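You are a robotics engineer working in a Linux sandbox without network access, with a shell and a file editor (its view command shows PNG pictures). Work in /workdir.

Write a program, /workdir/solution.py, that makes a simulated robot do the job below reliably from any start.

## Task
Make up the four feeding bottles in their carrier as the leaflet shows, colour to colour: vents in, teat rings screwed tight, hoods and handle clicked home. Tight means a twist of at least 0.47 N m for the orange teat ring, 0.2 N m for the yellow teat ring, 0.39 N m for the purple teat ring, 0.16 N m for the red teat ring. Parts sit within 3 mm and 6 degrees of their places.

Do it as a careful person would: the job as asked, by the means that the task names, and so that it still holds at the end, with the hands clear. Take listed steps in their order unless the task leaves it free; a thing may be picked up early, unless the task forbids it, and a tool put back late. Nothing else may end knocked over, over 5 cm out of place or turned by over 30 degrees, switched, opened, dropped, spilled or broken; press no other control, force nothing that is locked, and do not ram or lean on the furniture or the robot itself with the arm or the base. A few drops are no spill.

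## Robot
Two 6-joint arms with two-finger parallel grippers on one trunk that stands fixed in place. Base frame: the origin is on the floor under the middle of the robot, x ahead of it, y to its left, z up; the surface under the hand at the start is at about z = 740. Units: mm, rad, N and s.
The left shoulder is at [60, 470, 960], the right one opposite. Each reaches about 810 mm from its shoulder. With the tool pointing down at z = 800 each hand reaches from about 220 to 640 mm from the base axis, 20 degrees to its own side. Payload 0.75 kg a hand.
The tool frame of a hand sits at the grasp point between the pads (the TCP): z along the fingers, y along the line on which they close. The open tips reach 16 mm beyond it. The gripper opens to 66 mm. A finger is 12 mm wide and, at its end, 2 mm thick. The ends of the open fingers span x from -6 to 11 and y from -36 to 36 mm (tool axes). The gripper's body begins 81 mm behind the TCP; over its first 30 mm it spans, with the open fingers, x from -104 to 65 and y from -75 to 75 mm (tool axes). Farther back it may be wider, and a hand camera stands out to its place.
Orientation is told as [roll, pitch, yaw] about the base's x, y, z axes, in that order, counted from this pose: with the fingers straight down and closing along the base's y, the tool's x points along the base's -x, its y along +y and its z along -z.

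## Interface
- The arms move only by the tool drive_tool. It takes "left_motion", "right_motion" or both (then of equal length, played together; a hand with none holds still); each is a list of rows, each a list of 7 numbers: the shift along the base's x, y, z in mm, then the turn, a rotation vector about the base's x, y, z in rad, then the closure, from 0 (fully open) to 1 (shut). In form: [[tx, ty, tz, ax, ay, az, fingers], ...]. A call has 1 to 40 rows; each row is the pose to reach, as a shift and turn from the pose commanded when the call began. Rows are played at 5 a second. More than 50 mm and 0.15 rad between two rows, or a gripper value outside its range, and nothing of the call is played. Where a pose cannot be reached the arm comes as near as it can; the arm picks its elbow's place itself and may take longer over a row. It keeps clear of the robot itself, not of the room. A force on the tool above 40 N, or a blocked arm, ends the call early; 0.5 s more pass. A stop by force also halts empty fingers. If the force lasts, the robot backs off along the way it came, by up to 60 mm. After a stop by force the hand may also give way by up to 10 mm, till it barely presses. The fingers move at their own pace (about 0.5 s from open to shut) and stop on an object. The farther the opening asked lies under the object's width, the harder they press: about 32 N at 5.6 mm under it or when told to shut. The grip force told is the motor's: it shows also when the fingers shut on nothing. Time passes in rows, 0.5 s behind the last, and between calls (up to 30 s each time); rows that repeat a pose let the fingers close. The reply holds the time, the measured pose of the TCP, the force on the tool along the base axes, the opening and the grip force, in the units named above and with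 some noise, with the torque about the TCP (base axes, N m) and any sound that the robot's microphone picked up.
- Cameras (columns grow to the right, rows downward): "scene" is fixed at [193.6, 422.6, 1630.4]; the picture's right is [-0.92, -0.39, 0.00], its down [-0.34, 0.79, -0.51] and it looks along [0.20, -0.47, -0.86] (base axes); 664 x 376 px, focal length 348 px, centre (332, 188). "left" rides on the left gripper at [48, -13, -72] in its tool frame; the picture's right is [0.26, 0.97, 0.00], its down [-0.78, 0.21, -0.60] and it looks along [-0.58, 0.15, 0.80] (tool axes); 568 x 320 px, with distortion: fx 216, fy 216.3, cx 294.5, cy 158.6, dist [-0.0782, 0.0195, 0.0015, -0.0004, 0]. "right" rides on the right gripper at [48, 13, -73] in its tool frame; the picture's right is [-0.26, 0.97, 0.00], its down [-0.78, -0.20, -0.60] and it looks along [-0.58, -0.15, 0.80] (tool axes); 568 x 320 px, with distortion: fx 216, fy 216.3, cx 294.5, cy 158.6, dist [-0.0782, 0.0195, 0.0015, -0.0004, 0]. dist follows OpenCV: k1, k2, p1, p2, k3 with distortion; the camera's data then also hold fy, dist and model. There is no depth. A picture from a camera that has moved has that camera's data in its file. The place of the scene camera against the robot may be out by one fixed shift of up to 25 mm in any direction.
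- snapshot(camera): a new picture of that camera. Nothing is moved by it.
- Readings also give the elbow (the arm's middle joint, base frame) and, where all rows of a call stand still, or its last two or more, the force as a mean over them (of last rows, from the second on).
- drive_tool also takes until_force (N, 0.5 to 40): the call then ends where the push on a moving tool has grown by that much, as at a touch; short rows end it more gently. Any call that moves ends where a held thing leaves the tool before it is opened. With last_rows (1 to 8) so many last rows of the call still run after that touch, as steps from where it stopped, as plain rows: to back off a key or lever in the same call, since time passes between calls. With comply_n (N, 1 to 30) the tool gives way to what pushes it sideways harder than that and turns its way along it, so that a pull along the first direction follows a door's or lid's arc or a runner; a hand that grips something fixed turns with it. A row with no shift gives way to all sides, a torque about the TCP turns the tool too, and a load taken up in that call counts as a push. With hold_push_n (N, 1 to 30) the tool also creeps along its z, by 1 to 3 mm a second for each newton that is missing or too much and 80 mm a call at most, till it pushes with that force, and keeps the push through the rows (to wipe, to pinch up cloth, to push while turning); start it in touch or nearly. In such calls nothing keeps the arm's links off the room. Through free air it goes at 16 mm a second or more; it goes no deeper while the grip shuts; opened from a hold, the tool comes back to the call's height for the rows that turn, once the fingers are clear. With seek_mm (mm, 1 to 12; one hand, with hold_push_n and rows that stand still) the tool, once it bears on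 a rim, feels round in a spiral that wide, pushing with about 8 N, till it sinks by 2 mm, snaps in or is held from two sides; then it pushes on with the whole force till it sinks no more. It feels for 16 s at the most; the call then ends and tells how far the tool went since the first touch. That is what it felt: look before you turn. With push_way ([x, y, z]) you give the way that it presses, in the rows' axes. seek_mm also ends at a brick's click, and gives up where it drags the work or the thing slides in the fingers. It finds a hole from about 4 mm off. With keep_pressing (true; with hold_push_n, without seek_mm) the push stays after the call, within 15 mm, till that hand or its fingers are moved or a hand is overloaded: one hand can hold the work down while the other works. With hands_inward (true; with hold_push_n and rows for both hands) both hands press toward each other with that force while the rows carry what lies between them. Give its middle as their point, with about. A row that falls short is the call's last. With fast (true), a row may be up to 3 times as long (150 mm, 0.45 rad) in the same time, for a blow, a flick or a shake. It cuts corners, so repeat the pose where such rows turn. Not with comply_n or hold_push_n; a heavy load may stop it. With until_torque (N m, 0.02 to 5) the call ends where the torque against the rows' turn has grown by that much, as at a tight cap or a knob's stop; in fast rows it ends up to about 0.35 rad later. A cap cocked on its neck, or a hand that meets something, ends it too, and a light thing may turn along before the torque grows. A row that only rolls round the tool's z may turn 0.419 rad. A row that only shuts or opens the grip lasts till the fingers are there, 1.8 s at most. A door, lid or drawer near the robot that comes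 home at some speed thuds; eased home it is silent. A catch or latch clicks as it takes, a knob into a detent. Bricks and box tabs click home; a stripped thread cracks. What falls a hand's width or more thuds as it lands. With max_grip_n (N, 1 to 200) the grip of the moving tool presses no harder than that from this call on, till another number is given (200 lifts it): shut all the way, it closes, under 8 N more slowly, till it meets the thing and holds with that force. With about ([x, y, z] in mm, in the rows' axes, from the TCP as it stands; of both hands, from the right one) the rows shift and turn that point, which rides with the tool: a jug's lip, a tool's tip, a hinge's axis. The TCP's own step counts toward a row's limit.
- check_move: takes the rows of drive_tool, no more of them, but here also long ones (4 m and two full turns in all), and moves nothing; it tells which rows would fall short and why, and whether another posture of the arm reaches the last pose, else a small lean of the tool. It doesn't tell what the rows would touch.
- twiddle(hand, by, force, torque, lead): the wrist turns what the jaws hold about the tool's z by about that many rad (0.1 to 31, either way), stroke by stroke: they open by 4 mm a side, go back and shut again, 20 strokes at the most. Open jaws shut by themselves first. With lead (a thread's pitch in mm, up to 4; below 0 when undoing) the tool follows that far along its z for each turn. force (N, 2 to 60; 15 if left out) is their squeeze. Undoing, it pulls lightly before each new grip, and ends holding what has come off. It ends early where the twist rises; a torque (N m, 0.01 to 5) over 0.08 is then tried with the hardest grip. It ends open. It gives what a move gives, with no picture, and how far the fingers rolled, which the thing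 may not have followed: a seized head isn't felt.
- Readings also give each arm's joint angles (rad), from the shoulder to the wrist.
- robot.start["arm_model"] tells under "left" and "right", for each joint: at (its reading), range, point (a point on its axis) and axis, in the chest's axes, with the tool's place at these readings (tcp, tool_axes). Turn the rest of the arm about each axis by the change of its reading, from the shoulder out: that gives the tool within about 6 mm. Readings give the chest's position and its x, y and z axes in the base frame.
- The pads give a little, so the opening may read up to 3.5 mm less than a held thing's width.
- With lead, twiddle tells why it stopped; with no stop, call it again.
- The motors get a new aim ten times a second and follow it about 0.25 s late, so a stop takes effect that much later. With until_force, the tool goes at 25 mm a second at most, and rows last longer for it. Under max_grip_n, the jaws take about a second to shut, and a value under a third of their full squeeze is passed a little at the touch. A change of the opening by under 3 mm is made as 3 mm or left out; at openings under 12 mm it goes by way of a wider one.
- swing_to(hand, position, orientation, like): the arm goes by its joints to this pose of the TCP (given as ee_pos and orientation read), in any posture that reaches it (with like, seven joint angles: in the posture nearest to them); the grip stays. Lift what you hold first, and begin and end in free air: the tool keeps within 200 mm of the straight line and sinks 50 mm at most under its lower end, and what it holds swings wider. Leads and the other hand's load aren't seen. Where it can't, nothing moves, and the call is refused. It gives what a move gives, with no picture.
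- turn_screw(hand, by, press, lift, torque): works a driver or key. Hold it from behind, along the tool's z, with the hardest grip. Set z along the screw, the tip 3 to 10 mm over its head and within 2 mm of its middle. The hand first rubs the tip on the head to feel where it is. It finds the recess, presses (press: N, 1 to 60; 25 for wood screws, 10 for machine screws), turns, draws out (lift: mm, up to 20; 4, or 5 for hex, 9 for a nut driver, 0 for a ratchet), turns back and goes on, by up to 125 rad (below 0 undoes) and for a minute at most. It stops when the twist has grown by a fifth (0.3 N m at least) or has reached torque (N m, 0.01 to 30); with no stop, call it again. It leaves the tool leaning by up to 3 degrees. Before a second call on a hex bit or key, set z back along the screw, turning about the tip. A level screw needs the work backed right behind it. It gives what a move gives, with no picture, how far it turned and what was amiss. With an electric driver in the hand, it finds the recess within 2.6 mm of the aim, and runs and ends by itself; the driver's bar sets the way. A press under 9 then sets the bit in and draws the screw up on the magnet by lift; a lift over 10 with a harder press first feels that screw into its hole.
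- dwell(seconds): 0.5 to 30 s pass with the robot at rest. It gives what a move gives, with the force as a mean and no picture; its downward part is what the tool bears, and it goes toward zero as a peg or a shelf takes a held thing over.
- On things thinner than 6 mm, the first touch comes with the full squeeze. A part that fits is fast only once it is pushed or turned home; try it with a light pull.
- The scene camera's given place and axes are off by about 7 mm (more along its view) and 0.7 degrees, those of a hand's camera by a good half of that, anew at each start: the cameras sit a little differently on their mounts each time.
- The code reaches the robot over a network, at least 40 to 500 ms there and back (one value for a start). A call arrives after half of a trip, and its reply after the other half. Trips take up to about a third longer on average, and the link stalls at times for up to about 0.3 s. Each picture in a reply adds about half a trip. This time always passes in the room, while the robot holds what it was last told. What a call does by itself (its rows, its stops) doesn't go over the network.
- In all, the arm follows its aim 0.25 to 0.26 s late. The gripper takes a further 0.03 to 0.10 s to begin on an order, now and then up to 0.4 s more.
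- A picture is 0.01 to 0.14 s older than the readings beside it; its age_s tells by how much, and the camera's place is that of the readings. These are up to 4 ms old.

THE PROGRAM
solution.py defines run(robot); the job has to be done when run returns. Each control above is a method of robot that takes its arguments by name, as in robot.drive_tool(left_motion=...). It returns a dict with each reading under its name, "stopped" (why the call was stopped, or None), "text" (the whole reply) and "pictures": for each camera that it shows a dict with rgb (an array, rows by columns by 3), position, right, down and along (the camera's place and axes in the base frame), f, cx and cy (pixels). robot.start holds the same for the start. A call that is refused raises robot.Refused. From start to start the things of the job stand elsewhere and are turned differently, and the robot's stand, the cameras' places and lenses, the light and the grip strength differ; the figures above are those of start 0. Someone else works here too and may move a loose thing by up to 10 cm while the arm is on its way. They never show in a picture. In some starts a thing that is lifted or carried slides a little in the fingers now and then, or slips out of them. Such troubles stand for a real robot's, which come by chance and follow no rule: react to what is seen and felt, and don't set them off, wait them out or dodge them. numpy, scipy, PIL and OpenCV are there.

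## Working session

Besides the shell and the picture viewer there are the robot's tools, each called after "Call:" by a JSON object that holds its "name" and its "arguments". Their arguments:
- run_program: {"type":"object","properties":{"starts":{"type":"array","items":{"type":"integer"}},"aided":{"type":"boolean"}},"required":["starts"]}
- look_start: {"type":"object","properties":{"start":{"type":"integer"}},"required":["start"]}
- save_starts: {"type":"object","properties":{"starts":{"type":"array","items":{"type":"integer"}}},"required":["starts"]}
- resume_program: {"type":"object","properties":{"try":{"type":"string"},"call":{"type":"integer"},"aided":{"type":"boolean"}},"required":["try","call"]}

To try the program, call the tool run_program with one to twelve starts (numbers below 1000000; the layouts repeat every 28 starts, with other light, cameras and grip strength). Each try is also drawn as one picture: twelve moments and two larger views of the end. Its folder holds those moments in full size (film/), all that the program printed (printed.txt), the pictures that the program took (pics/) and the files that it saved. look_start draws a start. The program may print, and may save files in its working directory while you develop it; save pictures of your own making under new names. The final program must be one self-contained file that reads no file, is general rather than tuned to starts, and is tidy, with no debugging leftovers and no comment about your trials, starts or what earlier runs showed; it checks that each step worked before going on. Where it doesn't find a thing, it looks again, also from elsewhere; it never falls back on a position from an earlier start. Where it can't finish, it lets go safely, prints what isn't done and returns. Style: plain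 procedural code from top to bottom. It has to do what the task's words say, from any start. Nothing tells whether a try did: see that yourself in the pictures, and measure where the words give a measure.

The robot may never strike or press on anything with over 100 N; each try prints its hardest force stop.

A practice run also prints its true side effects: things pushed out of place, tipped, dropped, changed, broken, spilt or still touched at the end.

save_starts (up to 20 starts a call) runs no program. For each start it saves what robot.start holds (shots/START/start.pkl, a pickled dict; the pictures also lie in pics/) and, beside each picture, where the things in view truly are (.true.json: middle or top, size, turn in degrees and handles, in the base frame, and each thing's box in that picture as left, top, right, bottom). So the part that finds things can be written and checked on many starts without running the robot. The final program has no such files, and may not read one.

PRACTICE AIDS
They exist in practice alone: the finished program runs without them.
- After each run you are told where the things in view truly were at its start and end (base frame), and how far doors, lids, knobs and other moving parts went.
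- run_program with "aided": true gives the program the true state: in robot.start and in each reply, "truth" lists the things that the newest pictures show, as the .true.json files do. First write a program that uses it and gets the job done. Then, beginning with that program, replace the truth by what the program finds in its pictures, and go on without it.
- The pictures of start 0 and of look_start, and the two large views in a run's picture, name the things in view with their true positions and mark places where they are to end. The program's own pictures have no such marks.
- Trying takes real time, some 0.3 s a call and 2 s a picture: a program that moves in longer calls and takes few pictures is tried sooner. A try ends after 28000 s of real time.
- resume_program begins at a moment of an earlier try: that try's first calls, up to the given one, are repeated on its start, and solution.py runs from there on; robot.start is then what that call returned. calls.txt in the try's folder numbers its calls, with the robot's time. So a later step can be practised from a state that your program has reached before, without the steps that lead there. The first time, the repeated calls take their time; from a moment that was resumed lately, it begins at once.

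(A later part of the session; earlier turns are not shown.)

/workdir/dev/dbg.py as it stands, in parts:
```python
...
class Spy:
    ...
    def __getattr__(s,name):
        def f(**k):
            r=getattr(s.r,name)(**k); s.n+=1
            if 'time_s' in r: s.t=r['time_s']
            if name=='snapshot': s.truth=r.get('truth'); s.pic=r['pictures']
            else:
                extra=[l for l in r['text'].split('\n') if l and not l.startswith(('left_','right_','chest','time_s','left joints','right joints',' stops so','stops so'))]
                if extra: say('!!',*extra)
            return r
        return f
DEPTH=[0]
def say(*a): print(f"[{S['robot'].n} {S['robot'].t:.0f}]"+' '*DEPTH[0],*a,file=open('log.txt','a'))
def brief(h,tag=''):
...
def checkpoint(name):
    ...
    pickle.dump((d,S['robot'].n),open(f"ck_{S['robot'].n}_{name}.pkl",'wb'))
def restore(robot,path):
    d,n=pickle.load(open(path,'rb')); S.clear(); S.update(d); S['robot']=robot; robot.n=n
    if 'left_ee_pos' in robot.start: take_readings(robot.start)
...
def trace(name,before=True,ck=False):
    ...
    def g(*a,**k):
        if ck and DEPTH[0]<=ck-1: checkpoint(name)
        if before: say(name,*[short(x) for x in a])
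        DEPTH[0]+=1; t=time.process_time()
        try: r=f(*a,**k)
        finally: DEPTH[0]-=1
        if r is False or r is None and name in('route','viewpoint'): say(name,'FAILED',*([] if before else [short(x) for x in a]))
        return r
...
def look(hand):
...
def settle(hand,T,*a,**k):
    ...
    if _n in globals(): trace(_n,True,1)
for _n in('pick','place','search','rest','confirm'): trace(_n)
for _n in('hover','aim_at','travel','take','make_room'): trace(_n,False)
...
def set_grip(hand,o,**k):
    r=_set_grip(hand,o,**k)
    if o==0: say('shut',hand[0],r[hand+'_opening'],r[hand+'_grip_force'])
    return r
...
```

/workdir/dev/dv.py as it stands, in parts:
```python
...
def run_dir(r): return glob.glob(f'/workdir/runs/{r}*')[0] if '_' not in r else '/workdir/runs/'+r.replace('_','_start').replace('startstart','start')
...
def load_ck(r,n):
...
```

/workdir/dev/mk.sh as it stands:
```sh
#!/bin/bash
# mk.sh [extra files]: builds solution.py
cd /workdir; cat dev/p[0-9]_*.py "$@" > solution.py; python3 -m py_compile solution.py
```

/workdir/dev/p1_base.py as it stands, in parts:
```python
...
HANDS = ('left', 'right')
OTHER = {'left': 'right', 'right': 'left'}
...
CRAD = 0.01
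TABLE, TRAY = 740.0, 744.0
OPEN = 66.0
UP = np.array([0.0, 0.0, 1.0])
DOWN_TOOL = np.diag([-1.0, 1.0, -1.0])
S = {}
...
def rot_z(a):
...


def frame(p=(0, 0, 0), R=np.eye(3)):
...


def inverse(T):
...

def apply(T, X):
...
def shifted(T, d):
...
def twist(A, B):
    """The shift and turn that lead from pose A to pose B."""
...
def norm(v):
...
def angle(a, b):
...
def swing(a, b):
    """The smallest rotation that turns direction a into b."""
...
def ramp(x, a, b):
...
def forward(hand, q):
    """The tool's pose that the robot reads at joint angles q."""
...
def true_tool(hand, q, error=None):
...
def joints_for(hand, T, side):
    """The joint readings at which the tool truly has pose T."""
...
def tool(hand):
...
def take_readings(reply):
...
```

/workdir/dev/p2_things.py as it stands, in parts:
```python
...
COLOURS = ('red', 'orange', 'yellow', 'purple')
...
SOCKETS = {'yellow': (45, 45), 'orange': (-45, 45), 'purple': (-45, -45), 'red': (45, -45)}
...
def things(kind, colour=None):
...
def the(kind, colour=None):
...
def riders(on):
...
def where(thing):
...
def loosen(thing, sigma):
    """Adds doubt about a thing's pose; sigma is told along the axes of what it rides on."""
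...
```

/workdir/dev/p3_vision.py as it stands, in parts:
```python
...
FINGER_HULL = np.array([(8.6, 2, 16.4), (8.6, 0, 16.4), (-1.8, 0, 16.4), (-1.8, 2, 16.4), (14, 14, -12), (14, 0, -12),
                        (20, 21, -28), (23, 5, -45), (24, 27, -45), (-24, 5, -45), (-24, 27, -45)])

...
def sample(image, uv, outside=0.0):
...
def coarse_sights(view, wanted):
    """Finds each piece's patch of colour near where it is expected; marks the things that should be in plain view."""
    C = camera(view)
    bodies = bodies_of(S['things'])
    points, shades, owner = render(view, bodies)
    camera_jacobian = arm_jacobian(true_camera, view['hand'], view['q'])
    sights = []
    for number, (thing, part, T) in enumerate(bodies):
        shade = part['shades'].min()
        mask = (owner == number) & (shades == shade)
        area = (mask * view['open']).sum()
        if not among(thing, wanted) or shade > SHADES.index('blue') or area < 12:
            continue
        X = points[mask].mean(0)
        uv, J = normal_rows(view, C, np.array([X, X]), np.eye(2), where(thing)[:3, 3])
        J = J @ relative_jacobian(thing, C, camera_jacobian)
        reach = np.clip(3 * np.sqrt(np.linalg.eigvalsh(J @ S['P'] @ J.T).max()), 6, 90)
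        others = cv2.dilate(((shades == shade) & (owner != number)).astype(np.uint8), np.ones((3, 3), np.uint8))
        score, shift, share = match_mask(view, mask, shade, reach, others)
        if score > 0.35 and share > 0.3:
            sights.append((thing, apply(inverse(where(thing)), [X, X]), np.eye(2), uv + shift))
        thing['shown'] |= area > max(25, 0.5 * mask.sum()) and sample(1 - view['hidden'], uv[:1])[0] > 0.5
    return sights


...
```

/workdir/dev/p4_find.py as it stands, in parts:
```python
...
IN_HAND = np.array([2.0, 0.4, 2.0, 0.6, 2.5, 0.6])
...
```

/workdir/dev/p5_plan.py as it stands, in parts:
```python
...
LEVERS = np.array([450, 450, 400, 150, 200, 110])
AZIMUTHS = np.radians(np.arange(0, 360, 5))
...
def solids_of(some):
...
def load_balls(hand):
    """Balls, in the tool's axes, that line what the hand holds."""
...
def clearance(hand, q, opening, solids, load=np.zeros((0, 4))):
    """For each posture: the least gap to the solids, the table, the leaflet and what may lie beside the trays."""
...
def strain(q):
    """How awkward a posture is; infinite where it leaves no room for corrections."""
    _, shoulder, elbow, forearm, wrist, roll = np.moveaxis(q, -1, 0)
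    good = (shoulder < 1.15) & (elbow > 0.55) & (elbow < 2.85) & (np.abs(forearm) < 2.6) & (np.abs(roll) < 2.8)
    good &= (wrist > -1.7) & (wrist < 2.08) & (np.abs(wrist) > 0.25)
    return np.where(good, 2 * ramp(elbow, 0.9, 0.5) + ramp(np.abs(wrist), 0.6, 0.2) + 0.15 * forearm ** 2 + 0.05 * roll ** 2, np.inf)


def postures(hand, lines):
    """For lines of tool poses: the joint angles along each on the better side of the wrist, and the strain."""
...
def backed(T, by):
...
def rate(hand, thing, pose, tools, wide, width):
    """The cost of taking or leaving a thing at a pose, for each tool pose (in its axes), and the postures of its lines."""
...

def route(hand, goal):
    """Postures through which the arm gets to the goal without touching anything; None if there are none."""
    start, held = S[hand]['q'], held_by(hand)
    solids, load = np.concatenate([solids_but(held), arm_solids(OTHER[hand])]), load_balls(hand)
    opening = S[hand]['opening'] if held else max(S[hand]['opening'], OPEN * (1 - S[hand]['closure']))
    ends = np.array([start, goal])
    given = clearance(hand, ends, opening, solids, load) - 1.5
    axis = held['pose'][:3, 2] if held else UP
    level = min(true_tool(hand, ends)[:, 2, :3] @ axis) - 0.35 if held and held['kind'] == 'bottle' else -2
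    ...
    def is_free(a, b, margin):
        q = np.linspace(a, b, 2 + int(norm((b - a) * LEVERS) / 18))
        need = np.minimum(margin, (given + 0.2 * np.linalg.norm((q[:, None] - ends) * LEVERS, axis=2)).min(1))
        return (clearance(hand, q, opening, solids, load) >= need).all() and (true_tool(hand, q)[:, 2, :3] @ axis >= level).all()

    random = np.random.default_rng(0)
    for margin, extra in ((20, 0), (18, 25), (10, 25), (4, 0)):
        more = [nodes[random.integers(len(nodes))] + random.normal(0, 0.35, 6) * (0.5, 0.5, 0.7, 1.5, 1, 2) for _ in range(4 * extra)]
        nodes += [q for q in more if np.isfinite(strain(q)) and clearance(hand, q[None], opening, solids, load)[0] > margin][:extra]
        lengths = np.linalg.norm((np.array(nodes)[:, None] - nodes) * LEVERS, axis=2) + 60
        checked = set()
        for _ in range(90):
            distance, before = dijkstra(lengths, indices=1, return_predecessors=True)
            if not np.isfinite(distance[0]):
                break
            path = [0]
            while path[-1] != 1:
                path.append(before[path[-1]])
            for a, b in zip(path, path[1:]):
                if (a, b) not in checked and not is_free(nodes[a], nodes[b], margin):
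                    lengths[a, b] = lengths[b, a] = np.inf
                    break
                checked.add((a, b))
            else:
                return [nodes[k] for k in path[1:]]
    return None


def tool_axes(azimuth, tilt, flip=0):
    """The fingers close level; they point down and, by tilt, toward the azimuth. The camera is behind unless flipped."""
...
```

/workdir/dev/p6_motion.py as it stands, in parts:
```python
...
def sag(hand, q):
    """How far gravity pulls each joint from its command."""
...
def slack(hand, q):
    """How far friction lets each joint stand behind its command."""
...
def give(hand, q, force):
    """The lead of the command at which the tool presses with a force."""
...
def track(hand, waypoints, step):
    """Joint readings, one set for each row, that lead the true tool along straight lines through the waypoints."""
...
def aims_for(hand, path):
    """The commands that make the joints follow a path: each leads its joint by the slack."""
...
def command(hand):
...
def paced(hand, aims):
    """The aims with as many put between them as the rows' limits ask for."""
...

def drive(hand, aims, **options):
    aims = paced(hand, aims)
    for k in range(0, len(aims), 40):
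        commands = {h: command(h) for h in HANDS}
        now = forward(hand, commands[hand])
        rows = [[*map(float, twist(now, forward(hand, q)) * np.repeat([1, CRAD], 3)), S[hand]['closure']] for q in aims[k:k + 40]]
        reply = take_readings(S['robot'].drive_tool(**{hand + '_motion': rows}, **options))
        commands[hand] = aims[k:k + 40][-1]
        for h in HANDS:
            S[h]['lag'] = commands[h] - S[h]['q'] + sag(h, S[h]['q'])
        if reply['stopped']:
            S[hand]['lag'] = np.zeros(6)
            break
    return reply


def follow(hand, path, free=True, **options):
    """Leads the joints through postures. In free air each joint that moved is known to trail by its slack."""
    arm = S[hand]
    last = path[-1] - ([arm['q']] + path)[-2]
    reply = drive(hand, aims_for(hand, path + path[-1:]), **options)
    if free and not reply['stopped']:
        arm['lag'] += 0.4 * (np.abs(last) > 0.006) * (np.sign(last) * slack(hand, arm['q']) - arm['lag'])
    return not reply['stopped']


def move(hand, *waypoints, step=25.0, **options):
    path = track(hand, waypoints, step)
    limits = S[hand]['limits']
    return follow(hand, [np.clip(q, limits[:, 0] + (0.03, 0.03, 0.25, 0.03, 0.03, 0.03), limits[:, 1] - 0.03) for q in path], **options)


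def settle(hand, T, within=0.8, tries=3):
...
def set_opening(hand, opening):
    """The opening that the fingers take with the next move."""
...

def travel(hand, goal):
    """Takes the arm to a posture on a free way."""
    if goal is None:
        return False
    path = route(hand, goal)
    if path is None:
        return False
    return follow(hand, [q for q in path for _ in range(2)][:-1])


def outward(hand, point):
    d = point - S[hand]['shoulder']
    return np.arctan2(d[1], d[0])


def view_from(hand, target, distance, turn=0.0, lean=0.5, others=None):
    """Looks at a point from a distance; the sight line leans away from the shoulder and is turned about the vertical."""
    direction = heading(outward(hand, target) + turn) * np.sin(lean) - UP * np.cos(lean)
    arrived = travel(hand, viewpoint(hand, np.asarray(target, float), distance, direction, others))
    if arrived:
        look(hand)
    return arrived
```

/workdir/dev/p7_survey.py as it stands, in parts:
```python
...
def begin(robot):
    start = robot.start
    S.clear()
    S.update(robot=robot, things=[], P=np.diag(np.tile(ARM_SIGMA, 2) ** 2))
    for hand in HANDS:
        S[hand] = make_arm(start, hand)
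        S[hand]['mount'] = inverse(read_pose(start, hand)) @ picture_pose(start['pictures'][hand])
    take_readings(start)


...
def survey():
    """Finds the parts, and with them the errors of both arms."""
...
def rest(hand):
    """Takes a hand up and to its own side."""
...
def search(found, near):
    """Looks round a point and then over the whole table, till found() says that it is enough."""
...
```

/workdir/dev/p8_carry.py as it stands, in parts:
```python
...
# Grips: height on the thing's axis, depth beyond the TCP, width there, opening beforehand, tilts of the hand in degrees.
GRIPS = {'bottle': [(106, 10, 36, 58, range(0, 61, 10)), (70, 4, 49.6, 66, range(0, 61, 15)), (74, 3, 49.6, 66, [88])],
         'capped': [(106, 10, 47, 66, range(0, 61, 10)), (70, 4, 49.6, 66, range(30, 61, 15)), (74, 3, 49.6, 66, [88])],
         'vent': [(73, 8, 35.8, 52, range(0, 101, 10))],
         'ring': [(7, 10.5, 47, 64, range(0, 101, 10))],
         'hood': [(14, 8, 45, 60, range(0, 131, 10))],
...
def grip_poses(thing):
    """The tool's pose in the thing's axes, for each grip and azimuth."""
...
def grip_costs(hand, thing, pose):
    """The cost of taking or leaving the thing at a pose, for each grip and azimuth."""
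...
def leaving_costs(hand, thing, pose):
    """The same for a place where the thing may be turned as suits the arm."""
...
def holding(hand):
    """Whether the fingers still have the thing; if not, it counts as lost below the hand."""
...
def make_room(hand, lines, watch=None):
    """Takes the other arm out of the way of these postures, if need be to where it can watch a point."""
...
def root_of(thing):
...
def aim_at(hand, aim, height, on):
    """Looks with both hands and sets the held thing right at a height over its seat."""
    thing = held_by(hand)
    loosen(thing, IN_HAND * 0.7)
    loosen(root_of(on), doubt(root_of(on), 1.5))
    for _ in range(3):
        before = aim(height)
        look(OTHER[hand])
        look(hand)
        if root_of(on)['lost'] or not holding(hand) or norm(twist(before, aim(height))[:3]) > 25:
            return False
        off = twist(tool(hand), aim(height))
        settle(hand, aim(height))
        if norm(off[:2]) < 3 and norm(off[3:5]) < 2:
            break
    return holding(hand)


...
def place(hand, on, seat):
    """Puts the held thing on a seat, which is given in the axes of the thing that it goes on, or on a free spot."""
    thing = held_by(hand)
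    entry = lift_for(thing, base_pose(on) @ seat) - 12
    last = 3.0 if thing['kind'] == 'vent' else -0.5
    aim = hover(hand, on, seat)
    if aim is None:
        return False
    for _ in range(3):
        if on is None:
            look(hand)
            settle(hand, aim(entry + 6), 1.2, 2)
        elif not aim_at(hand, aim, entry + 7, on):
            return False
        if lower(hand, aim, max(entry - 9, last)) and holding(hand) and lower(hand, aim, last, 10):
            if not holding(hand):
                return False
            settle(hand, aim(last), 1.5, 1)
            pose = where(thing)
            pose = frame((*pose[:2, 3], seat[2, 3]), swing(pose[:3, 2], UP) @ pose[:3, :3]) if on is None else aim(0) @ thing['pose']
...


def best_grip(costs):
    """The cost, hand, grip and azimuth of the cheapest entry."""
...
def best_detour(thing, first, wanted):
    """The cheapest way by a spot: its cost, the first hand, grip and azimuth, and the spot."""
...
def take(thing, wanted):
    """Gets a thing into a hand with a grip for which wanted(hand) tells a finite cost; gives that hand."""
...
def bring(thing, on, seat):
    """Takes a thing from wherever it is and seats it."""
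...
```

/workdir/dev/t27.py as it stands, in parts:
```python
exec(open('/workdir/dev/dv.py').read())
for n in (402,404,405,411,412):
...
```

View /workdir/v/a.png

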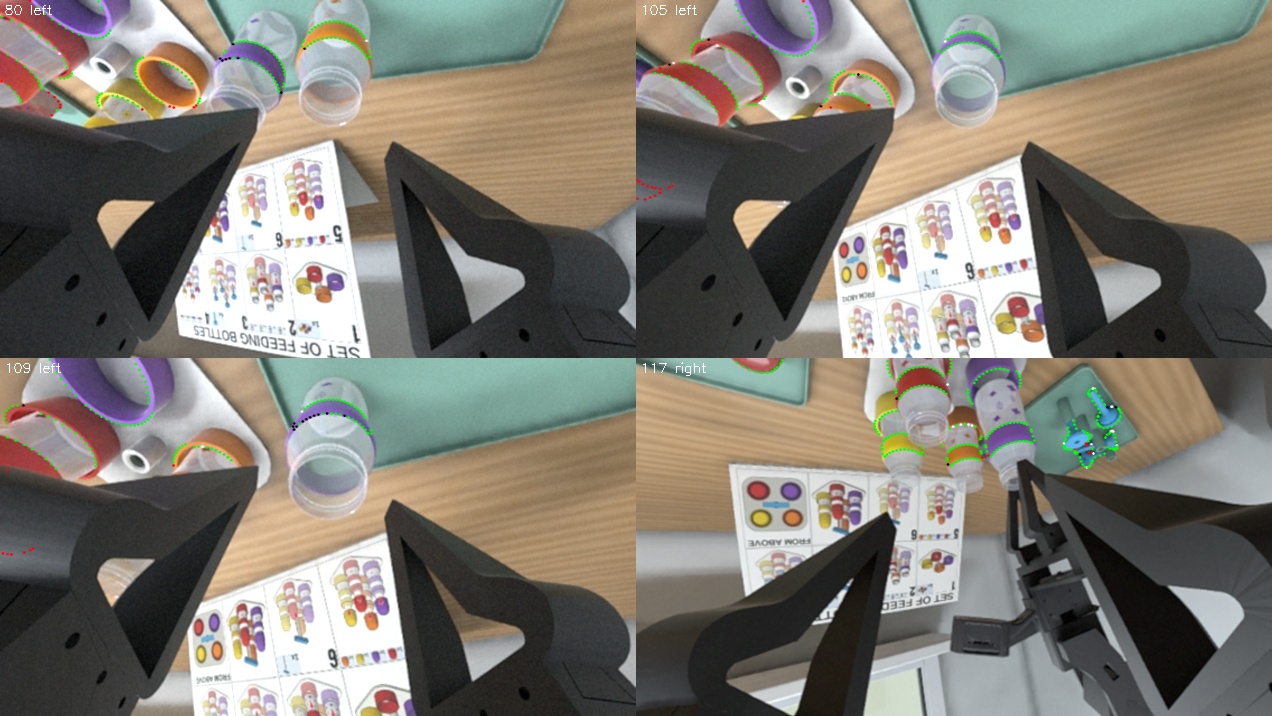

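```bash
cd /workdir/dev; python3 - <<'EOF'
import re
def sub(f,a,b,n=1):
    s=open(f).read(); assert s.count(a)>=1,(f,a); open(f,'w').write(s.replace(a,b) if n==0 else s.replace(a,b,n))
sub('p3_vision.py',"(20, 21, -28), (23, 5, -45), (24, 27, -45), (-24, 5, -45), (-24, 27, -45)])","(20, 21, -28), (23, 5, -45), (24, 27, -45), (-24, 5, -45), (-24, 27, -45), (22, 30, -62), (-24, 30, -62)])")
sub('p3_vision.py',"""        thing['shown'] |= area > max(25, 0.5 * mask.sum()) and sample(1 - view['hidden'], uv[:1])[0] > 0.5
""","""        central = angle(X - C[:3, 3], C[:3, 2]) < 0.85 and sample(1 - view['hidden'], uv[:1])[0] > 0.5
        thing['shown'] |= central and area > max(30, 0.5 * mask.sum())
""")
sub('p5_plan.py',"""def route(hand, goal):""","""def legs(a, b):
    \"\"\"Postures from a to b, such that no other joint moves while the wrist passes its straight position.\"\"\"
    if a[4] * b[4] > 0:
        return [b]
    middle = a + (b - a) * a[4] / (a[4] - b[4])
    return [np.r_[middle[:4], np.copysign(0.25, q[4]), middle[5]] for q in (a, b)] + [b]


def route(hand, goal):""")
sub('p5_plan.py',"""        q = np.linspace(a, b, 2 + int(norm((b - a) * LEVERS) / 18))
""","""        stops = [a] + legs(a, b)
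        q = np.concatenate([np.linspace(a, b, 2 + int(norm((b - a) * LEVERS) / 18)) for a, b in zip(stops, stops[1:])])
""")
sub('p5_plan.py',"""        lengths = np.linalg.norm((np.array(nodes)[:, None] - nodes) * LEVERS, axis=2) + 60
""","""        wrists = np.array(nodes)[:, 4]
        lengths = np.linalg.norm((np.array(nodes)[:, None] - nodes) * LEVERS, axis=2) + 60 + 200 * (np.outer(wrists, wrists) < 0)
""")
sub('p5_plan.py',"return [nodes[k] for k in path[1:]]","return [q for a, b in zip(path, path[1:]) for q in legs(nodes[a], nodes[b])]")
s=open('p6_motion.py').read()
a=s.index('def drive('); b=s.index('def follow(')
s=s[:a]+'''def order(control, hand, aim, /, **arguments):
    """Sends a call that leaves a hand's joints commanded to an aim. Tells whether it ran to its end."""
    commands = {OTHER[hand]: command(OTHER[hand]), hand: aim}
    try:
        reply = take_readings(getattr(S['robot'], control)(**arguments))
    except S['robot'].Refused:
        return False
    S['clicked'] |= 'click' in reply['text']
    done = not reply['stopped'] and 'out of reach' not in reply['text']
    for h in HANDS:
        known = h != hand or (done and aim is not None)
        S[h]['lag'] = commands[h] - S[h]['q'] + sag(h, S[h]['q']) if known else np.zeros(6)
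    return done


def drive(hand, aims, **options):
    aims = paced(hand, aims)
    for part in (aims[k:k + 40] for k in range(0, len(aims), 40)):
        now = forward(hand, command(hand))
        rows = [[*map(float, twist(now, forward(hand, q)) * np.repeat([1, CRAD], 3)), S[hand]['closure']] for q in part]
        if not order('drive_tool', hand, part[-1], **{hand + '_motion': rows}, **options):
            return False
    return True


def swing_wrist(hand, q):
    aim = q - sag(hand, q)
    T = forward(hand, aim)
    return order('swing_to', hand, aim, hand=hand, position=T[:3, 3].tolist(), like=np.insert(aim, 2, 0).tolist(),
                 orientation=Rotation.from_matrix(T[:3, :3] @ DOWN_TOOL).as_euler('xyz').tolist())


'''+s[b:]
s=s.replace('''    reply = drive(hand, aims_for(hand, path + path[-1:]), **options)
    if free and not reply['stopped']:
        arm['lag'] += 0.4 * (np.abs(last) > 0.006) * (np.sign(last) * slack(hand, arm['q']) - arm['lag'])
    return not reply['stopped']
''','''    done = drive(hand, aims_for(hand, path + path[-1:]), **options)
    if free and done:
        arm['lag'] += 0.4 * (np.abs(last) > 0.006) * (np.sign(last) * slack(hand, arm['q']) - arm['lag'])
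    return done
''')
s=s.replace('''    path = track(hand, waypoints, step)
    limits = S[hand]['limits']
''','''    path = track(hand, waypoints, step)
    limits = S[hand]['limits']
    if np.abs(np.diff([S[hand]['q']] + path, axis=0)).max() > 0.7:
        return False
''')
a=s.index('def travel('); b=s.index('def outward(')
s=s[:a]+'''def travel(hand, goal):
    """Takes the arm to a posture on a free way."""
    for _ in range(8):
        path = None if goal is None else route(hand, goal)
        if path is None:
            return False
        while path:
            n = next((k for k, q in enumerate(path) if q[4] * S[hand]['q'][4] < 0), len(path))
            done = follow(hand, [q for q in path[:n] for _ in range(2)][:-1]) if n else swing_wrist(hand, path[0])
            if S['reply']['stopped']:
                return False
            if not done or np.abs(S[hand]['q'] - path[max(n - 1, 0)]).max() > 0.15:
                break
            path = path[max(n, 1):]
        else:
            return True
    return False


def lean_on(hand, q, force, rows=3):
    """Presses with a force on what the tool touches in posture q."""
    start = command(hand)
    aim = q - sag(hand, q) + give(hand, q, force)
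    return drive(hand, [start + (aim - start) * min(k / rows, 1) for k in range(1, rows + 3)])


'''+s[b:]
open('p6_motion.py','w').write(s)
sub('p7_survey.py',"things=[], P=","things=[], clicked=False, P=")
sub('p8_carry.py',"""GRIPS = {'bottle': [(106, 10, 36, 58, range(0, 61, 10)), (70, 4, 49.6, 66, range(0, 61, 15)), (74, 3, 49.6, 66, [88])],
         'capped': [(106, 10, 47, 66, range(0, 61, 10)), (70, 4, 49.6, 66, range(30, 61, 15)), (74, 3, 49.6, 66, [88])],""",
"""GRIPS = {'bottle': [(74, 3, 49.6, 66, [88]), (106, 10, 36, 58, range(0, 61, 10)), (70, 4, 49.6, 66, range(0, 61, 15))],
         'capped': [(74, 3, 49.6, 66, [88]), (106, 10, 47, 66, range(0, 61, 10)), (70, 4, 49.6, 66, range(30, 61, 15))],""")
sub('p8_carry.py',"last = 3.0 if thing['kind'] == 'vent' else -0.5","last = {'vent': 9.0, 'hood': 4.0, 'handle': 4.0}.get(thing['kind'], -0.5) if on else -0.5")
sub('p8_carry.py',"""        if root_of(on)['lost'] or not holding(hand) or norm(twist(before, aim(height))[:3]) > 25:
            return False
        off = twist(tool(hand), aim(height))
""","""        off = twist(tool(hand), aim(height))
        if root_of(on)['lost'] or not holding(hand) or norm(off[:3]) > 30:
            return False
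""")
sub('p8_carry.py',"""        before = aim(height)
""","")
EOF
cat > p9_job.py <<'EOF'


# ---------------------------------------------------------------- the job

VENT_SEAT = frame((0, 0, 41.5))
RING_SEAT = frame((0, 0, 99))
HOOD_SEAT = frame((0, 0, 13))
HANDLE_SEAT = frame((0, 0, 6))
TWISTS = {'orange': 0.47, 'yellow': 0.2, 'purple': 0.39, 'red': 0.16}
ROLL = 2.8


def socket_seat(colour):
    return frame((*SOCKETS[colour], 6))


def far_first():
    return sorted(COLOURS, key=lambda colour: -norm((where(the('carrier')) @ socket_seat(colour))[:3, 3] - S['left']['shoulder']))


def part_on(thing, kind):
    return next((t for t in riders(thing) if t['kind'] == kind), None)


def seat_bottle(colour):
    bottle = the('bottle', colour)
    return bottle['on'] is the('carrier') or bring(bottle, the('carrier'), socket_seat(colour))


def fit_vent(colour):
    bottle = the('bottle', colour)
    for _ in range(3):
        if part_on(bottle, 'vent'):
            break
        loose = lambda: [t for t in things('vent') if not isinstance(t['on'], dict) and not t['lost']]
        if not search(loose, where(the('tray', 'left'))[:3, 3]):
            break
        onward = leaving_costs('left', loose()[0], where(bottle) @ VENT_SEAT)
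        costs = [(grip_costs('left', t, where(t)) + np.minimum(onward, 50)).min() - 100 * (t['on'] is not None) for t in loose()]
        bring(loose()[np.argmin(costs)], bottle, VENT_SEAT)
    return part_on(bottle, 'vent') is not None


def first_grip(thing, only):
    """Costs that allow nothing but the first of a thing's grips, and that with one hand."""
    shape = grip_poses(thing).shape[:2]
    return lambda hand: np.where((np.arange(shape[0])[:, None] == 0) & (hand == only), np.zeros(shape), np.inf)


def ring_posture(bottle_pose, ring, height, roll):
    """The right arm's posture that holds the ring in line with the bottle, at a height over its foot."""
    T = bottle_pose @ frame(UP * height) @ inverse(ring['pose'])
    for _ in range(2):
        q = joints_for('right', T, 1)
        T = bottle_pose @ frame(R=rot_z(-S['right']['sign'] * (roll - q[..., 5]))) @ np.linalg.inv(bottle_pose) @ T
    return joints_for('right', T, 1)


def station(bottle, ring):
    """The left arm's posture that holds the bottle low and where the right hand can turn the ring on it."""
    x, y, z, turn = (a.ravel() for a in np.meshgrid(np.arange(260, 500, 20), np.arange(-240, 121, 30), TRAY + np.array([25, 55, 100, 150, 190]), np.arange(-0.9, 0.91, 0.3)))
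    here = where(bottle)
    azimuth = np.arctan2(y - S['left']['shoulder'][1], x - S['left']['shoulder'][0]) + turn
    along = tool('left')[:3, 2]
    poses = frame(np.c_[x, y, z], rot_z(azimuth - np.arctan2(along[1], along[0])) @ swing(here[:3, 2], UP) @ here[:3, :3])
    left, cost = postures('left', (poses @ inverse(bottle['pose']))[:, None])
    right = [ring_posture(poses, ring, height, 0.0) for height in (99, 150)]
    front = apply(inverse(S['desk']), poses[:, :3, 3])[:, 0]
    cost = cost + 0.5 * (strain(right[0]) + strain(right[1])) + (z - TRAY) / 60 + 3 * ramp(front, -70, -150)
    solids = solids_of([t for t in S['things'] if root_of(t)['on'] is None])
    order = np.argsort(cost)[:np.isfinite(cost).sum()]
    for some in np.array_split(order, len(order) // 40 + 1):
        gap = clearance('left', left[some, 0], S['left']['opening'], solids, load_balls('left'))
        for roll in np.arange(-2.8, 2.9, 0.7):
            gap = np.minimum(gap, clearance('right', right[0][some] + (0, 0, 0, 0, 0, roll), OPEN, solids))
        if (gap > 15).any():
            return left[some[gap > 15][0], 0], right[1][some[gap > 15][0]]
    return None, None


def line_up(bottle, ring, height):
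    """Brings the ring over the bottle's neck, with the wrist wound back."""
    for _ in range(5):
        loosen(ring, IN_HAND * 0.15)
        look('left')
        look('right')
        if not (holding('left') and holding('right')):
            return False
        goal = true_tool('right', ring_posture(where(bottle), ring, height, -ROLL))
        off = twist(tool('right'), goal)
        if norm(off[:2]) < 1.0 and norm(off[3:5]) < 1.5 and abs(off[2]) < 4:
            break
        settle('right', goal, 0.7)
    return True


def run_on(bottle, ring):
    """Sets the ring on the neck and gives it most of a turn under a light push."""
    q = ring_posture(where(bottle), ring, 104, -ROLL)
    move('right', true_tool('right', q), step=4, free=False)
    brief('right', 'landed %s' % (inverse(where(bottle)) @ where(ring))[:3, 3])
    push = give('right', q, -6 * where(bottle)[:3, 2])
    lean_on('right', q, -6 * where(bottle)[:3, 2])
    brief('right', 'pushed %s' % (inverse(where(bottle)) @ where(ring))[:3, 3])
    for rolls in np.split(np.linspace(-ROLL, ROLL, 21)[1:], 4):
        path = [ring_posture(where(bottle), ring, 104 - 0.6 * (roll + ROLL), 0) * (1, 1, 1, 1, 1, 0) + (0, 0, 0, 0, 0, roll) for roll in rolls]
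        drive('right', [p - sag('right', p) + push for p in path], until_torque=0.3)
        brief('right', 'roll %.2f %s' % (S['right']['q'][5], (inverse(where(bottle)) @ where(ring))[:3, 3]))
    lean_on('right', S['right']['q'], np.zeros(3), 1)
    brief('right', 'eased %s' % (inverse(where(bottle)) @ where(ring))[:3, 3])


def tighten(bottle, ring):
    set_grip('right', ring['wide'])
    pose = where(ring)
    put(ring, bottle, pose, np.array([1.0, 1.0, 2.0, 2.0, 2.0, 0]))
    follow('right', [S['right']['q'] * (1, 1, 1, 1, 1, 0)])
    look('left')
    say('ring', ring['pose'][:3, 3], ring['pose'][:3, 2] * 57)
    checkpoint('twiddle')
    for _ in range(3):
        order('twiddle', 'right', None, hand='right', by=12, force=15, torque=1.3 * TWISTS[ring['colour']] + 0.03, lead=4)
        brief('right', 'twiddled %.2f' % S['right']['q'][5])
        loosen(ring, np.array([0.5, 0.5, 2.0, 1.0, 1.0, 0]))
        look('left')
        say('ring', ring['pose'][:3, 3], ring['pose'][:3, 2] * 57)
        if 'no stop' not in S['reply']['text']:
            break
    checkpoint('twiddled')
    set_grip('right', OPEN)
    move('right', backed(tool('right'), 75))
    return True


def screw_ring(colour):
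    bottle, ring = the('bottle', colour), the('ring', colour)
    if not (take(bottle, first_grip(bottle, 'left')) and take(ring, first_grip(ring, 'right'))):
        return False
    left, right = station(bottle, ring)
    if left is None or not (make_room('left', left[None]) and travel('left', left)):
        return False
    if not (travel('right', ring_posture(where(bottle), ring, 140, -ROLL)) and line_up(bottle, ring, 124)):
        return False
    checkpoint('lined')
    run_on(bottle, ring)
    tighten(bottle, ring)
    rest('right')
    return bring(bottle, the('carrier'), socket_seat(colour))


def press(thing, height):
    """Presses on a thing's top with the shut fingertips until it clicks."""
    azimuth, tilt, flip = (a.ravel() for a in np.meshgrid(AZIMUTHS[::2], np.radians(np.arange(0, 61, 10)), (0, 1)))
    R = tool_axes(azimuth, tilt, flip)
    corner = np.where(tilt == 0, 3.4, np.where(flip, -1.6, 8.4))
    tools = frame(UP * height - corner[:, None] * R[..., 0] - 16.3 * R[..., 2], R)
    options = {hand: rate(hand, thing, where(thing), shifted(tools, 4 * UP), 0, 0) for hand in HANDS}
    cost, hand, k = best_grip({hand: cost + 2 * tilt + 0.2 * np.abs(q[:, 0] - S[hand]['q']).sum(1) for hand, (cost, q) in options.items()})
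    lines = options[hand][1][k]
    if not (np.isfinite(cost) and make_room(hand, lines[[0, 3]]) and travel(hand, lines[2])):
        return False
    look(hand)
    set_opening(hand, 0)
    move(hand, shifted(where(thing) @ tools[k], 8 * UP))
    settle(hand, shifted(where(thing) @ tools[k], 8 * UP), 1.0, 2)
    q = joints_for(hand, where(thing) @ tools[k], S[hand]['q'][4])
    S['clicked'] = False
    for force in (4, 8, 12, 16, 20, 25, 30, 36):
        done = lean_on(hand, q, -force * UP)
        brief(hand, 'press %d tilt %.1f %s' % (force, tilt[k], twist(where(thing) @ tools[k], tool(hand))[:3]))
        if S['clicked'] or not done:
            break
    lean_on(hand, q, 0 * UP)
    move(hand, shifted(tool(hand), 15 * UP), backed(shifted(tool(hand), 15 * UP), 45))
    set_grip(hand, OPEN)
    loosen(thing, np.array([0.5, 0.5, 2.0, 1.0, 1.0, 0]))
    look(hand)
    look(OTHER[hand])
    say('pressed', thing['pose'][:3, 3], thing['pose'][:3, 2] * 57)
    return S['clicked']


def click_hood(colour):
    hood = the('hood', colour)
    return bring(hood, the('ring', colour), HOOD_SEAT) and press(hood, 48)


def click_handle():
    handle = the('handle')
    return bring(handle, the('carrier'), HANDLE_SEAT) and press(handle, 194)
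EOF
python3 - <<'EOF'
s=open('/workdir/dev/dbg.py').read()
s=s.replace("""            r=getattr(s.r,name)(**k); s.n+=1
""","""            if s.t>LIMIT[0] or LIMIT[1]<0: checkpoint('abort'); raise RuntimeError('dev abort')
            try: r=getattr(s.r,name)(**k); s.n+=1
            except s.Refused as e: s.n+=1; say('!! REFUSED',name,str(e)[:300]); raise
""")
s=s.replace("if extra: say('!!',*extra)","if extra or name!='drive_tool': say('!!',name[:5],*[e[:330] for e in extra])")
s=s.replace("DEPTH=[0]","DEPTH=[0]; LIMIT=[3000,12]")
s=s.replace("if r is False or r is None and name in('route','viewpoint'): say(","if r is False or r is None and name in('route','viewpoint'): LIMIT[1]-=name!='viewpoint'; say(")
s=s.replace("say('shut',hand[0],r[hand+'_opening'],r[hand+'_grip_force'])","say('shut',hand[0],S['reply'][hand+'_opening'],S['reply'][hand+'_grip_force'])")
s=s.replace("for _n in('pick','place','search','rest','confirm'): trace(_n)","for _n in('pick','place','rest','confirm','press'): trace(_n)")
s=s.replace("""def restore(robot,path):""","""def restore(robot,path):
    if not path.endswith('pkl'): import glob; path=glob.glob('/workdir/runs/%s/ck_%s_*.pkl'%tuple(path.split(':')))[0]""")
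s+='''_confirm=confirm
def confirm(thing,seat,hand):
    global put
    p=put
    def q(t,*a): say('seen at',t['pose'][:3,3]-seat[:3,3],t['pose'][:2,2]*57); return p(t,*a)
    put=lambda t,*a:(q if t is thing and sys._getframe(1).f_code.co_name=='confirm' else p)(t,*a)
    try: return _confirm(thing,seat,hand)
    finally: put=p
'''
open('/workdir/dev/dbg.py','w').write(s)
EOF
cat > t28.py <<'EOF'
exec(open('/workdir/dev/dv.py').read())
import re
for r,n in (('020_25',None),('020_0',None),('020_22',390)):
    n=n or max(int(re.findall(r'ck_(\d+)_',f)[0]) for f in glob.glob(run_dir(r)+'/ck_*fit_vent.pkl'))
    load_ck(r,n)
    b=the('bottle','red'); ring=the('ring','red')
    t0=time.time(); o={h:first_grip(b,'left')(h) for h in HANDS}
    for c in COLOURS:
        bb=the('bottle',c); f={h:grip_costs(h,bb,where(bb)) for h in HANDS}; print(c,best_grip({h:o[h]+f[h] for h in HANDS})[0],best_detour(bb,f,o)[:4],'ring',grip_costs('right',the('ring',c),where(the('ring',c)))[0].min())
    print(time.time()-t0)
    put(b,'left',tool('left')@inverse(grip_poses(b)[0,0]),IN_HAND); put(ring,'right',tool('right')@inverse(grip_poses(ring)[0,0]),IN_HAND)
    t0=time.time(); l,rr=station(b,ring); print(r,where(the('carrier'))[:3,3],l,rr,true_tool('left',l)[:3,[3,2]].T,true_tool('right',rr)[:3,3],time.time()-t0)
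EOF
python3 t28.py
```

```text
red 5.377599388050594 (np.float64(6.8585791103442695), 'left', np.int64(7), np.int64(65)) ring 6.016424396014347
orange 2.337178513532815 (np.float64(6.4875082902984005), 'left', np.int64(5), np.int64(66)) ring 5.895316423299824
yellow inf (np.float64(7.350463430853588), 'left', np.int64(9), np.int64(7)) ring 6.075129560856359
purple 1.828058477260496 (np.float64(6.186377361280675), 'left', np.int64(3), np.int64(64)) ring 6.446591219668077
16.36366558074951
020_25 [433.98 -22.66 739.83] [ 1.07  0.98  1.32 -0.05 -0.66 -0.05] [ 0.76  0.4   1.34  0.03  1.4  -0.  ] [[ 398.61 -147.46  876.1 ]
 [   0.48   -0.88   -0.03]] [ 400.  -150.   966.5] 0.12832069396972656
red 2.796242413738181 (np.float64(7.1389575236011265), 'left', np.int64(9), np.int64(9)) ring 5.788902953716488
orange inf (np.float64(7.42903046068101), 'left', np.int64(9), np.int64(7)) ring inf
yellow 1.8336147449422873 (np.float64(6.634974432378298), 'left', np.int64(5), np.int64(70)) ring inf
purple inf (np.float64(8.21783021919406), 'right', np.int64(11), np.int64(10)) ring 6.115988072068408
19.986654043197632
020_0 [520.22 -46.16 740.17] [ 1.14  1.09  1.16  0.67 -0.72 -0.5 ] [ 0.73  0.48  1.3   0.02  1.38 -0.  ] [[ 417.87 -148.04  846.1 ]
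 [   0.74   -0.68   -0.03]] [ 420.  -150.   936.5] 0.0803680419921875
red 1.9625762109693667 (np.float64(6.531603240648286), 'left', np.int64(3), np.int64(71)) ring 6.047729476759328
orange 2.682263265209431 (np.float64(6.5594553497803005), 'left', np.int64(5), np.int64(68)) ring 5.72474498031988
yellow inf (np.float64(6.991347821930812), 'left', np.int64(7), np.int64(68)) ring 5.769369148528848
purple 1.822945557982785 (np.float64(5.971874348716321), 'left', np.int64(2), np.int64(68)) ring 5.823773103946168
15.212025880813599
020_22 [540.04 116.65 739.7 ] [ 1.1   1.04  0.99  0.77 -0.58 -0.7 ] [ 0.64  0.69  0.7   0.03  1.78 -0.  ] [[ 477.74 -148.19  921.1 ]
 [   0.78   -0.62   -0.03]] [ 480.  -150.  1011.5] 0.07615780830383301
```

```bash
cd /workdir/dev; sed -i "s/'ring': \[(7, 10.5, 47, 64/'ring': [(7, 12, 47, 64/" p8_carry.py; python3 t28.py | grep -o "ring.*" | paste -sd' '; cat > x11.py <<'EOF'
def run(robot):
    robot=Spy(robot); begin(robot); LIMIT[:]=[600,5]; ok=survey(); checkpoint('surveyed'); print('survey',ok)
    c={'25':'red','3':'orange','26':'yellow','0':'purple'}[os.getcwd().split('start')[-1]]
    for f in (seat_bottle,fit_vent,screw_ring,click_hood):
        ok=ok and f(c); print(c,ok,robot.t)
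    print(click_handle())
    rest('left'); rest('right')
    checkpoint('end'); print(time.process_time())
EOF
cd ..; dev/mk.sh dev/dbg.py dev/x11.py
```

```text
ring 3.7227541526941215 ring 3.580608049883415 ring 3.8102592932008545 ring 3.9116283818634368 ring 3.5112478741229896 ring inf ring inf ring 3.711487594468871 ring 3.6730003713156414 ring 3.4727996757565767 ring 3.49958859037814 ring 3.5327830056630476
```

Call:
{"name": "run_program", "arguments": {"starts": [25,3], "aided": true}}

```text
start 25: the program crashed; ended at 288 s after 174 calls; force stops 1, the hardest at 40 N; side effects: feed bottle red is still touched; picture: runs/021_start25/film.png
truly, at the start (base frame, mm): bottle carrier middle [428.0, -18.0, 758.0], turned -82.0 degrees; orange banded bottle middle [481.0, 211.0, 800.0], turned -97.0 degrees; vent tube middle [413.0, 363.0, 755.0], turned 44.0 degrees; yellow banded bottle middle [498.0, 342.0, 800.0], turned -97.0 degrees; vent tube middle [404.0, 318.0, 755.0], turned -90.0 degrees; purple banded bottle middle [473.0, 146.0, 800.0], turned -97.0 degrees; vent tube middle [337.0, 211.0, 755.0], turned 165.0 degrees; red banded bottle middle [489.0, 277.0, 800.0], turned -97.0 degrees; vent tube middle [368.0, 159.0, 781.0], turned 83.0 degrees; orange teat ring middle [345.0, -269.0, 772.0], turned 90.0 degrees; orange hood middle [428.0, -401.0, 768.0], turned 90.0 degrees; yellow teat ring middle [344.0, -401.0, 772.0], turned 90.0 degrees; yellow hood middle [428.0, -335.0, 768.0], turned 90.0 degrees; purple teat ring middle [345.0, -203.0, 772.0], turned 90.0 degrees; purple hood middle [429.0, -269.0, 768.0], turned 90.0 degrees; red teat ring middle [344.0, -335.0, 772.0], turned 90.0 degrees
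truly, at the end (base frame, mm): bottle carrier middle [428.0, -17.0, 758.0], turned -83.0 degrees; orange banded bottle middle [481.0, 211.0, 800.0], turned -97.0 degrees; vent tube middle [413.0, 363.0, 755.0], turned 44.0 degrees; yellow banded bottle middle [498.0, 342.0, 800.0], turned -97.0 degrees; vent tube middle [404.0, 318.0, 755.0], turned -90.0 degrees; purple banded bottle middle [472.0, 146.0, 800.0], turned -97.0 degrees; vent tube middle [337.0, 212.0, 755.0], turned 165.0 degrees; red banded bottle middle [384.0, -67.0, 837.0], turned -124.0 degrees; vent tube middle [383.0, -68.0, 860.0], turned 89.0 degrees; orange teat ring middle [345.0, -269.0, 772.0], turned 90.0 degrees; orange hood middle [428.0, -401.0, 768.0], turned 90.0 degrees; yellow teat ring middle [344.0, -401.0, 772.0], turned 90.0 degrees; yellow hood middle [428.0, -335.0, 768.0], turned 90.0 degrees; purple teat ring middle [345.0, -203.0, 772.0], turned 90.0 degrees; purple hood middle [429.0, -269.0, 768.0], turned 90.0 degrees; red teat ring middle [383.0, -67.0, 911.0], turned -173.0 degrees
 File "<frozen runpy>", line 88, in _run_code
  File "solution.py", line 1969, in run
    print(click_handle())
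          ~~~~~~~~~~~~^^
  File "solution.py", line 1925, in g
    try: r=f(*a,**k)
           ~^^^^^^^^
  File "solution.py", line 1856, in click_handle
    return bring(handle, the('carrier'), HANDLE_SEAT) and press(handle, 194)
           ~~~~~^^^^^^^^^^^^^^^^^^^^^^^^^^^^^^^^^^^^^
  File "solution.py", line 1661, in bring
    hand = take(thing, lambda hand: leaving_costs(hand, thing, where(on) @ seat))
  File "solution.py", line 1925, in g
    try: r=f(*a,**k)
           ~^^^^^^^^
  File "solution.py", line 1624, in take
    if thing['on'] != hand and not pick(hand, thing, grip, azimuth):
                                   ~~~~^^^^^^^^^^^^^^^^^^^^^^^^^^^^
  File "solution.py", line 1955, in pick
    g=grips_of(thing)[grip]; say('grip h%.0f tilt %.0f flip %d'%(g[0],np.degrees(g[4]),g[5])); return _pick(hand,thing,grip,az)
                                                                                                      ~~~~~^^^^^^^^^^^^^^^^^^^^
  File "solution.py", line 1925, in g
    try: r=f(*a,**k)
           ~^^^^^^^^
  File "solution.py", line 1478, in pick
    if not (make_room(hand, lines[[0, 3, 6]]) and travel(hand, lines[3])):
                                                  ~~~~~~^^^^^^^^^^^^^^^^
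  File "solution.py", line 1925, in g
    try: r=f(*a,**k)
           ~^^^^^^^^
  File "solution.py", line 1276, in travel
    done = follow(hand, [q for q in path[:n] for _ in range(2)][:-1]) if n else swing_wrist(hand, path[0])
           ~~~~~~^^^^^^^^^^^^^^^^^^^^^^^^^^^^^^^^^^^^^^^^^^^^^^^^^^^^
  File "solution.py", line 1237, in follow
    done = drive(hand, aims_for(hand, path + path[-1:]), **options)
  File "solution.py", line 1221, in drive
    if not order('drive_tool', hand, part[-1], **{hand + '_motion': rows}, **options):
           ~~~~~^^^^^^^^^^^^^^^^^^^^^^^^^^^^^^^^^^^^^^^^^^^^^^^^^^^^^^^^^^^^^^^^^^^^^
  File "solution.py", line 1205, in order
    reply = take_readings(getattr(S['robot'], control)(**arguments))
                          ~~~~~~~~~~~~~~~~~~~~~~~~~~~~^^^^^^^^^^^^^
  File "solution.py", line 1867, in f
    if s.t>LIMIT[0] or LIMIT[1]<0: checkpoint('abort'); raise RuntimeError('dev abort')
                                                        ^^^^^^^^^^^^^^^^^^^^^^^^^^^^^^^
RuntimeError: dev abort

start 3: the program crashed; ended at 154 s after 125 calls; force stops 0; side effects: none; picture: runs/021_start3/film.png
truly, at the start (base frame, mm): bottle carrier middle [412.0, 12.0, 758.0], turned 173.0 degrees; orange banded bottle middle [482.0, 253.0, 800.0], turned -91.0 degrees; vent tube middle [386.0, 426.0, 757.0], turned -169.0 degrees; yellow banded bottle middle [484.0, 385.0, 800.0], turned -91.0 degrees; vent tube middle [378.0, 322.0, 781.0], turned 89.0 degrees; purple banded bottle middle [480.0, 187.0, 800.0], turned -91.0 degrees; vent tube middle [379.0, 283.0, 755.0], turned -81.0 degrees; red banded bottle middle [483.0, 319.0, 800.0], turned -91.0 degrees; vent tube middle [375.0, 190.0, 781.0], turned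 89.0 degrees; orange teat ring middle [397.0, -240.0, 772.0], turned 83.0 degrees; orange hood middle [465.0, -381.0, 768.0], turned 83.0 degrees; yellow teat ring middle [381.0, -371.0, 772.0], turned 83.0 degrees; yellow hood middle [473.0, -316.0, 768.0], turned 83.0 degrees; purple teat ring middle [405.0, -174.0, 772.0], turned 83.0 degrees; purple hood middle [481.0, -250.0, 768.0], turned 83.0 degrees; red teat ring middle [389.0, -305.0, 772.0], turned 83.0 degrees
truly, at the end (base frame, mm): bottle carrier middle [412.0, 12.0, 758.0], turned 173.0 degrees; orange banded bottle middle [433.0, 223.0, 800.0], turned -31.0 degrees; vent tube middle [388.0, 426.0, 757.0], turned -171.0 degrees; yellow banded bottle middle [485.0, 386.0, 800.0], turned -91.0 degrees; vent tube middle [379.0, 322.0, 781.0], turned 89.0 degrees; purple banded bottle middle [482.0, 188.0, 800.0], turned -91.0 degrees; vent tube middle [380.0, 283.0, 755.0], turned -81.0 degrees; red banded bottle middle [484.0, 320.0, 800.0], turned -91.0 degrees; vent tube middle [433.0, 222.0, 823.0], turned 114.0 degrees; orange teat ring middle [397.0, -240.0, 772.0], turned 83.0 degrees; orange hood middle [465.0, -381.0, 768.0], turned 83.0 degrees; yellow teat ring middle [381.0, -371.0, 772.0], turned 83.0 degrees; yellow hood middle [473.0, -316.0, 768.0], turned 83.0 degrees; purple teat ring middle [405.0, -174.0, 772.0], turned 83.0 degrees; purple hood middle [481.0, -250.0, 768.0], turned 83.0 degrees; red teat ring middle [389.0, -305.0, 772.0], turned 83.0 degrees
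99.9
Traceback (most recent call last):
  File "solution.py", line 1968, in run
    ok=ok and f(c); print(c,ok,robot.t)
              ~^^^
  File "solution.py", line 1925, in g
    try: r=f(*a,**k)
           ~^^^^^^^^
  File "solution.py", line 1803, in screw_ring
    if not (take(bottle, first_grip(bottle, 'left')) and take(ring, first_grip(ring, 'right'))):
            ~~~~^^^^^^^^^^^^^^^^^^^^^^^^^^^^^^^^^^^^
  File "solution.py", line 1925, in g
    try: r=f(*a,**k)
           ~^^^^^^^^
  File "solution.py", line 1624, in take
    if thing['on'] != hand and not pick(hand, thing, grip, azimuth):
                                   ~~~~^^^^^^^^^^^^^^^^^^^^^^^^^^^^
  File "solution.py", line 1955, in pick
    g=grips_of(thing)[grip]; say('grip h%.0f tilt %.0f flip %d'%(g[0],np.degrees(g[4]),g[5])); return _pick(hand,thing,grip,az)
                                                                                                      ~~~~~^^^^^^^^^^^^^^^^^^^^
  File "solution.py", line 1925, in g
    try: r=f(*a,**k)
           ~^^^^^^^^
  File "solution.py", line 1478, in pick
    if not (make_room(hand, lines[[0, 3, 6]]) and travel(hand, lines[3])):
                                                  ~~~~~~^^^^^^^^^^^^^^^^
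  File "solution.py", line 1925, in g
    try: r=f(*a,**k)
           ~^^^^^^^^
  File "solution.py", line 1276, in travel
    done = follow(hand, [q for q in path[:n] for _ in range(2)][:-1]) if n else swing_wrist(hand, path[0])
           ~~~~~~^^^^^^^^^^^^^^^^^^^^^^^^^^^^^^^^^^^^^^^^^^^^^^^^^^^^
  File "solution.py", line 1237, in follow
    done = drive(hand, aims_for(hand, path + path[-1:]), **options)
  File "solution.py", line 1221, in drive
    if not order('drive_tool', hand, part[-1], **{hand + '_motion': rows}, **options):
           ~~~~~^^^^^^^^^^^^^^^^^^^^^^^^^^^^^^^^^^^^^^^^^^^^^^^^^^^^^^^^^^^^^^^^^^^^^
  File "solution.py", line 1205, in order
    reply = take_readings(getattr(S['robot'], control)(**arguments))
                          ~~~~~~~~~~~~~~~~~~~~~~~~~~~~^^^^^^^^^^^^^
  File "solution.py", line 1867, in f
    if s.t>LIMIT[0] or LIMIT[1]<0: checkpoint('abort'); raise RuntimeError('dev abort')
                                                        ^^^^^^^^^^^^^^^^^^^^^^^^^^^^^^^
RuntimeError: dev abort
```

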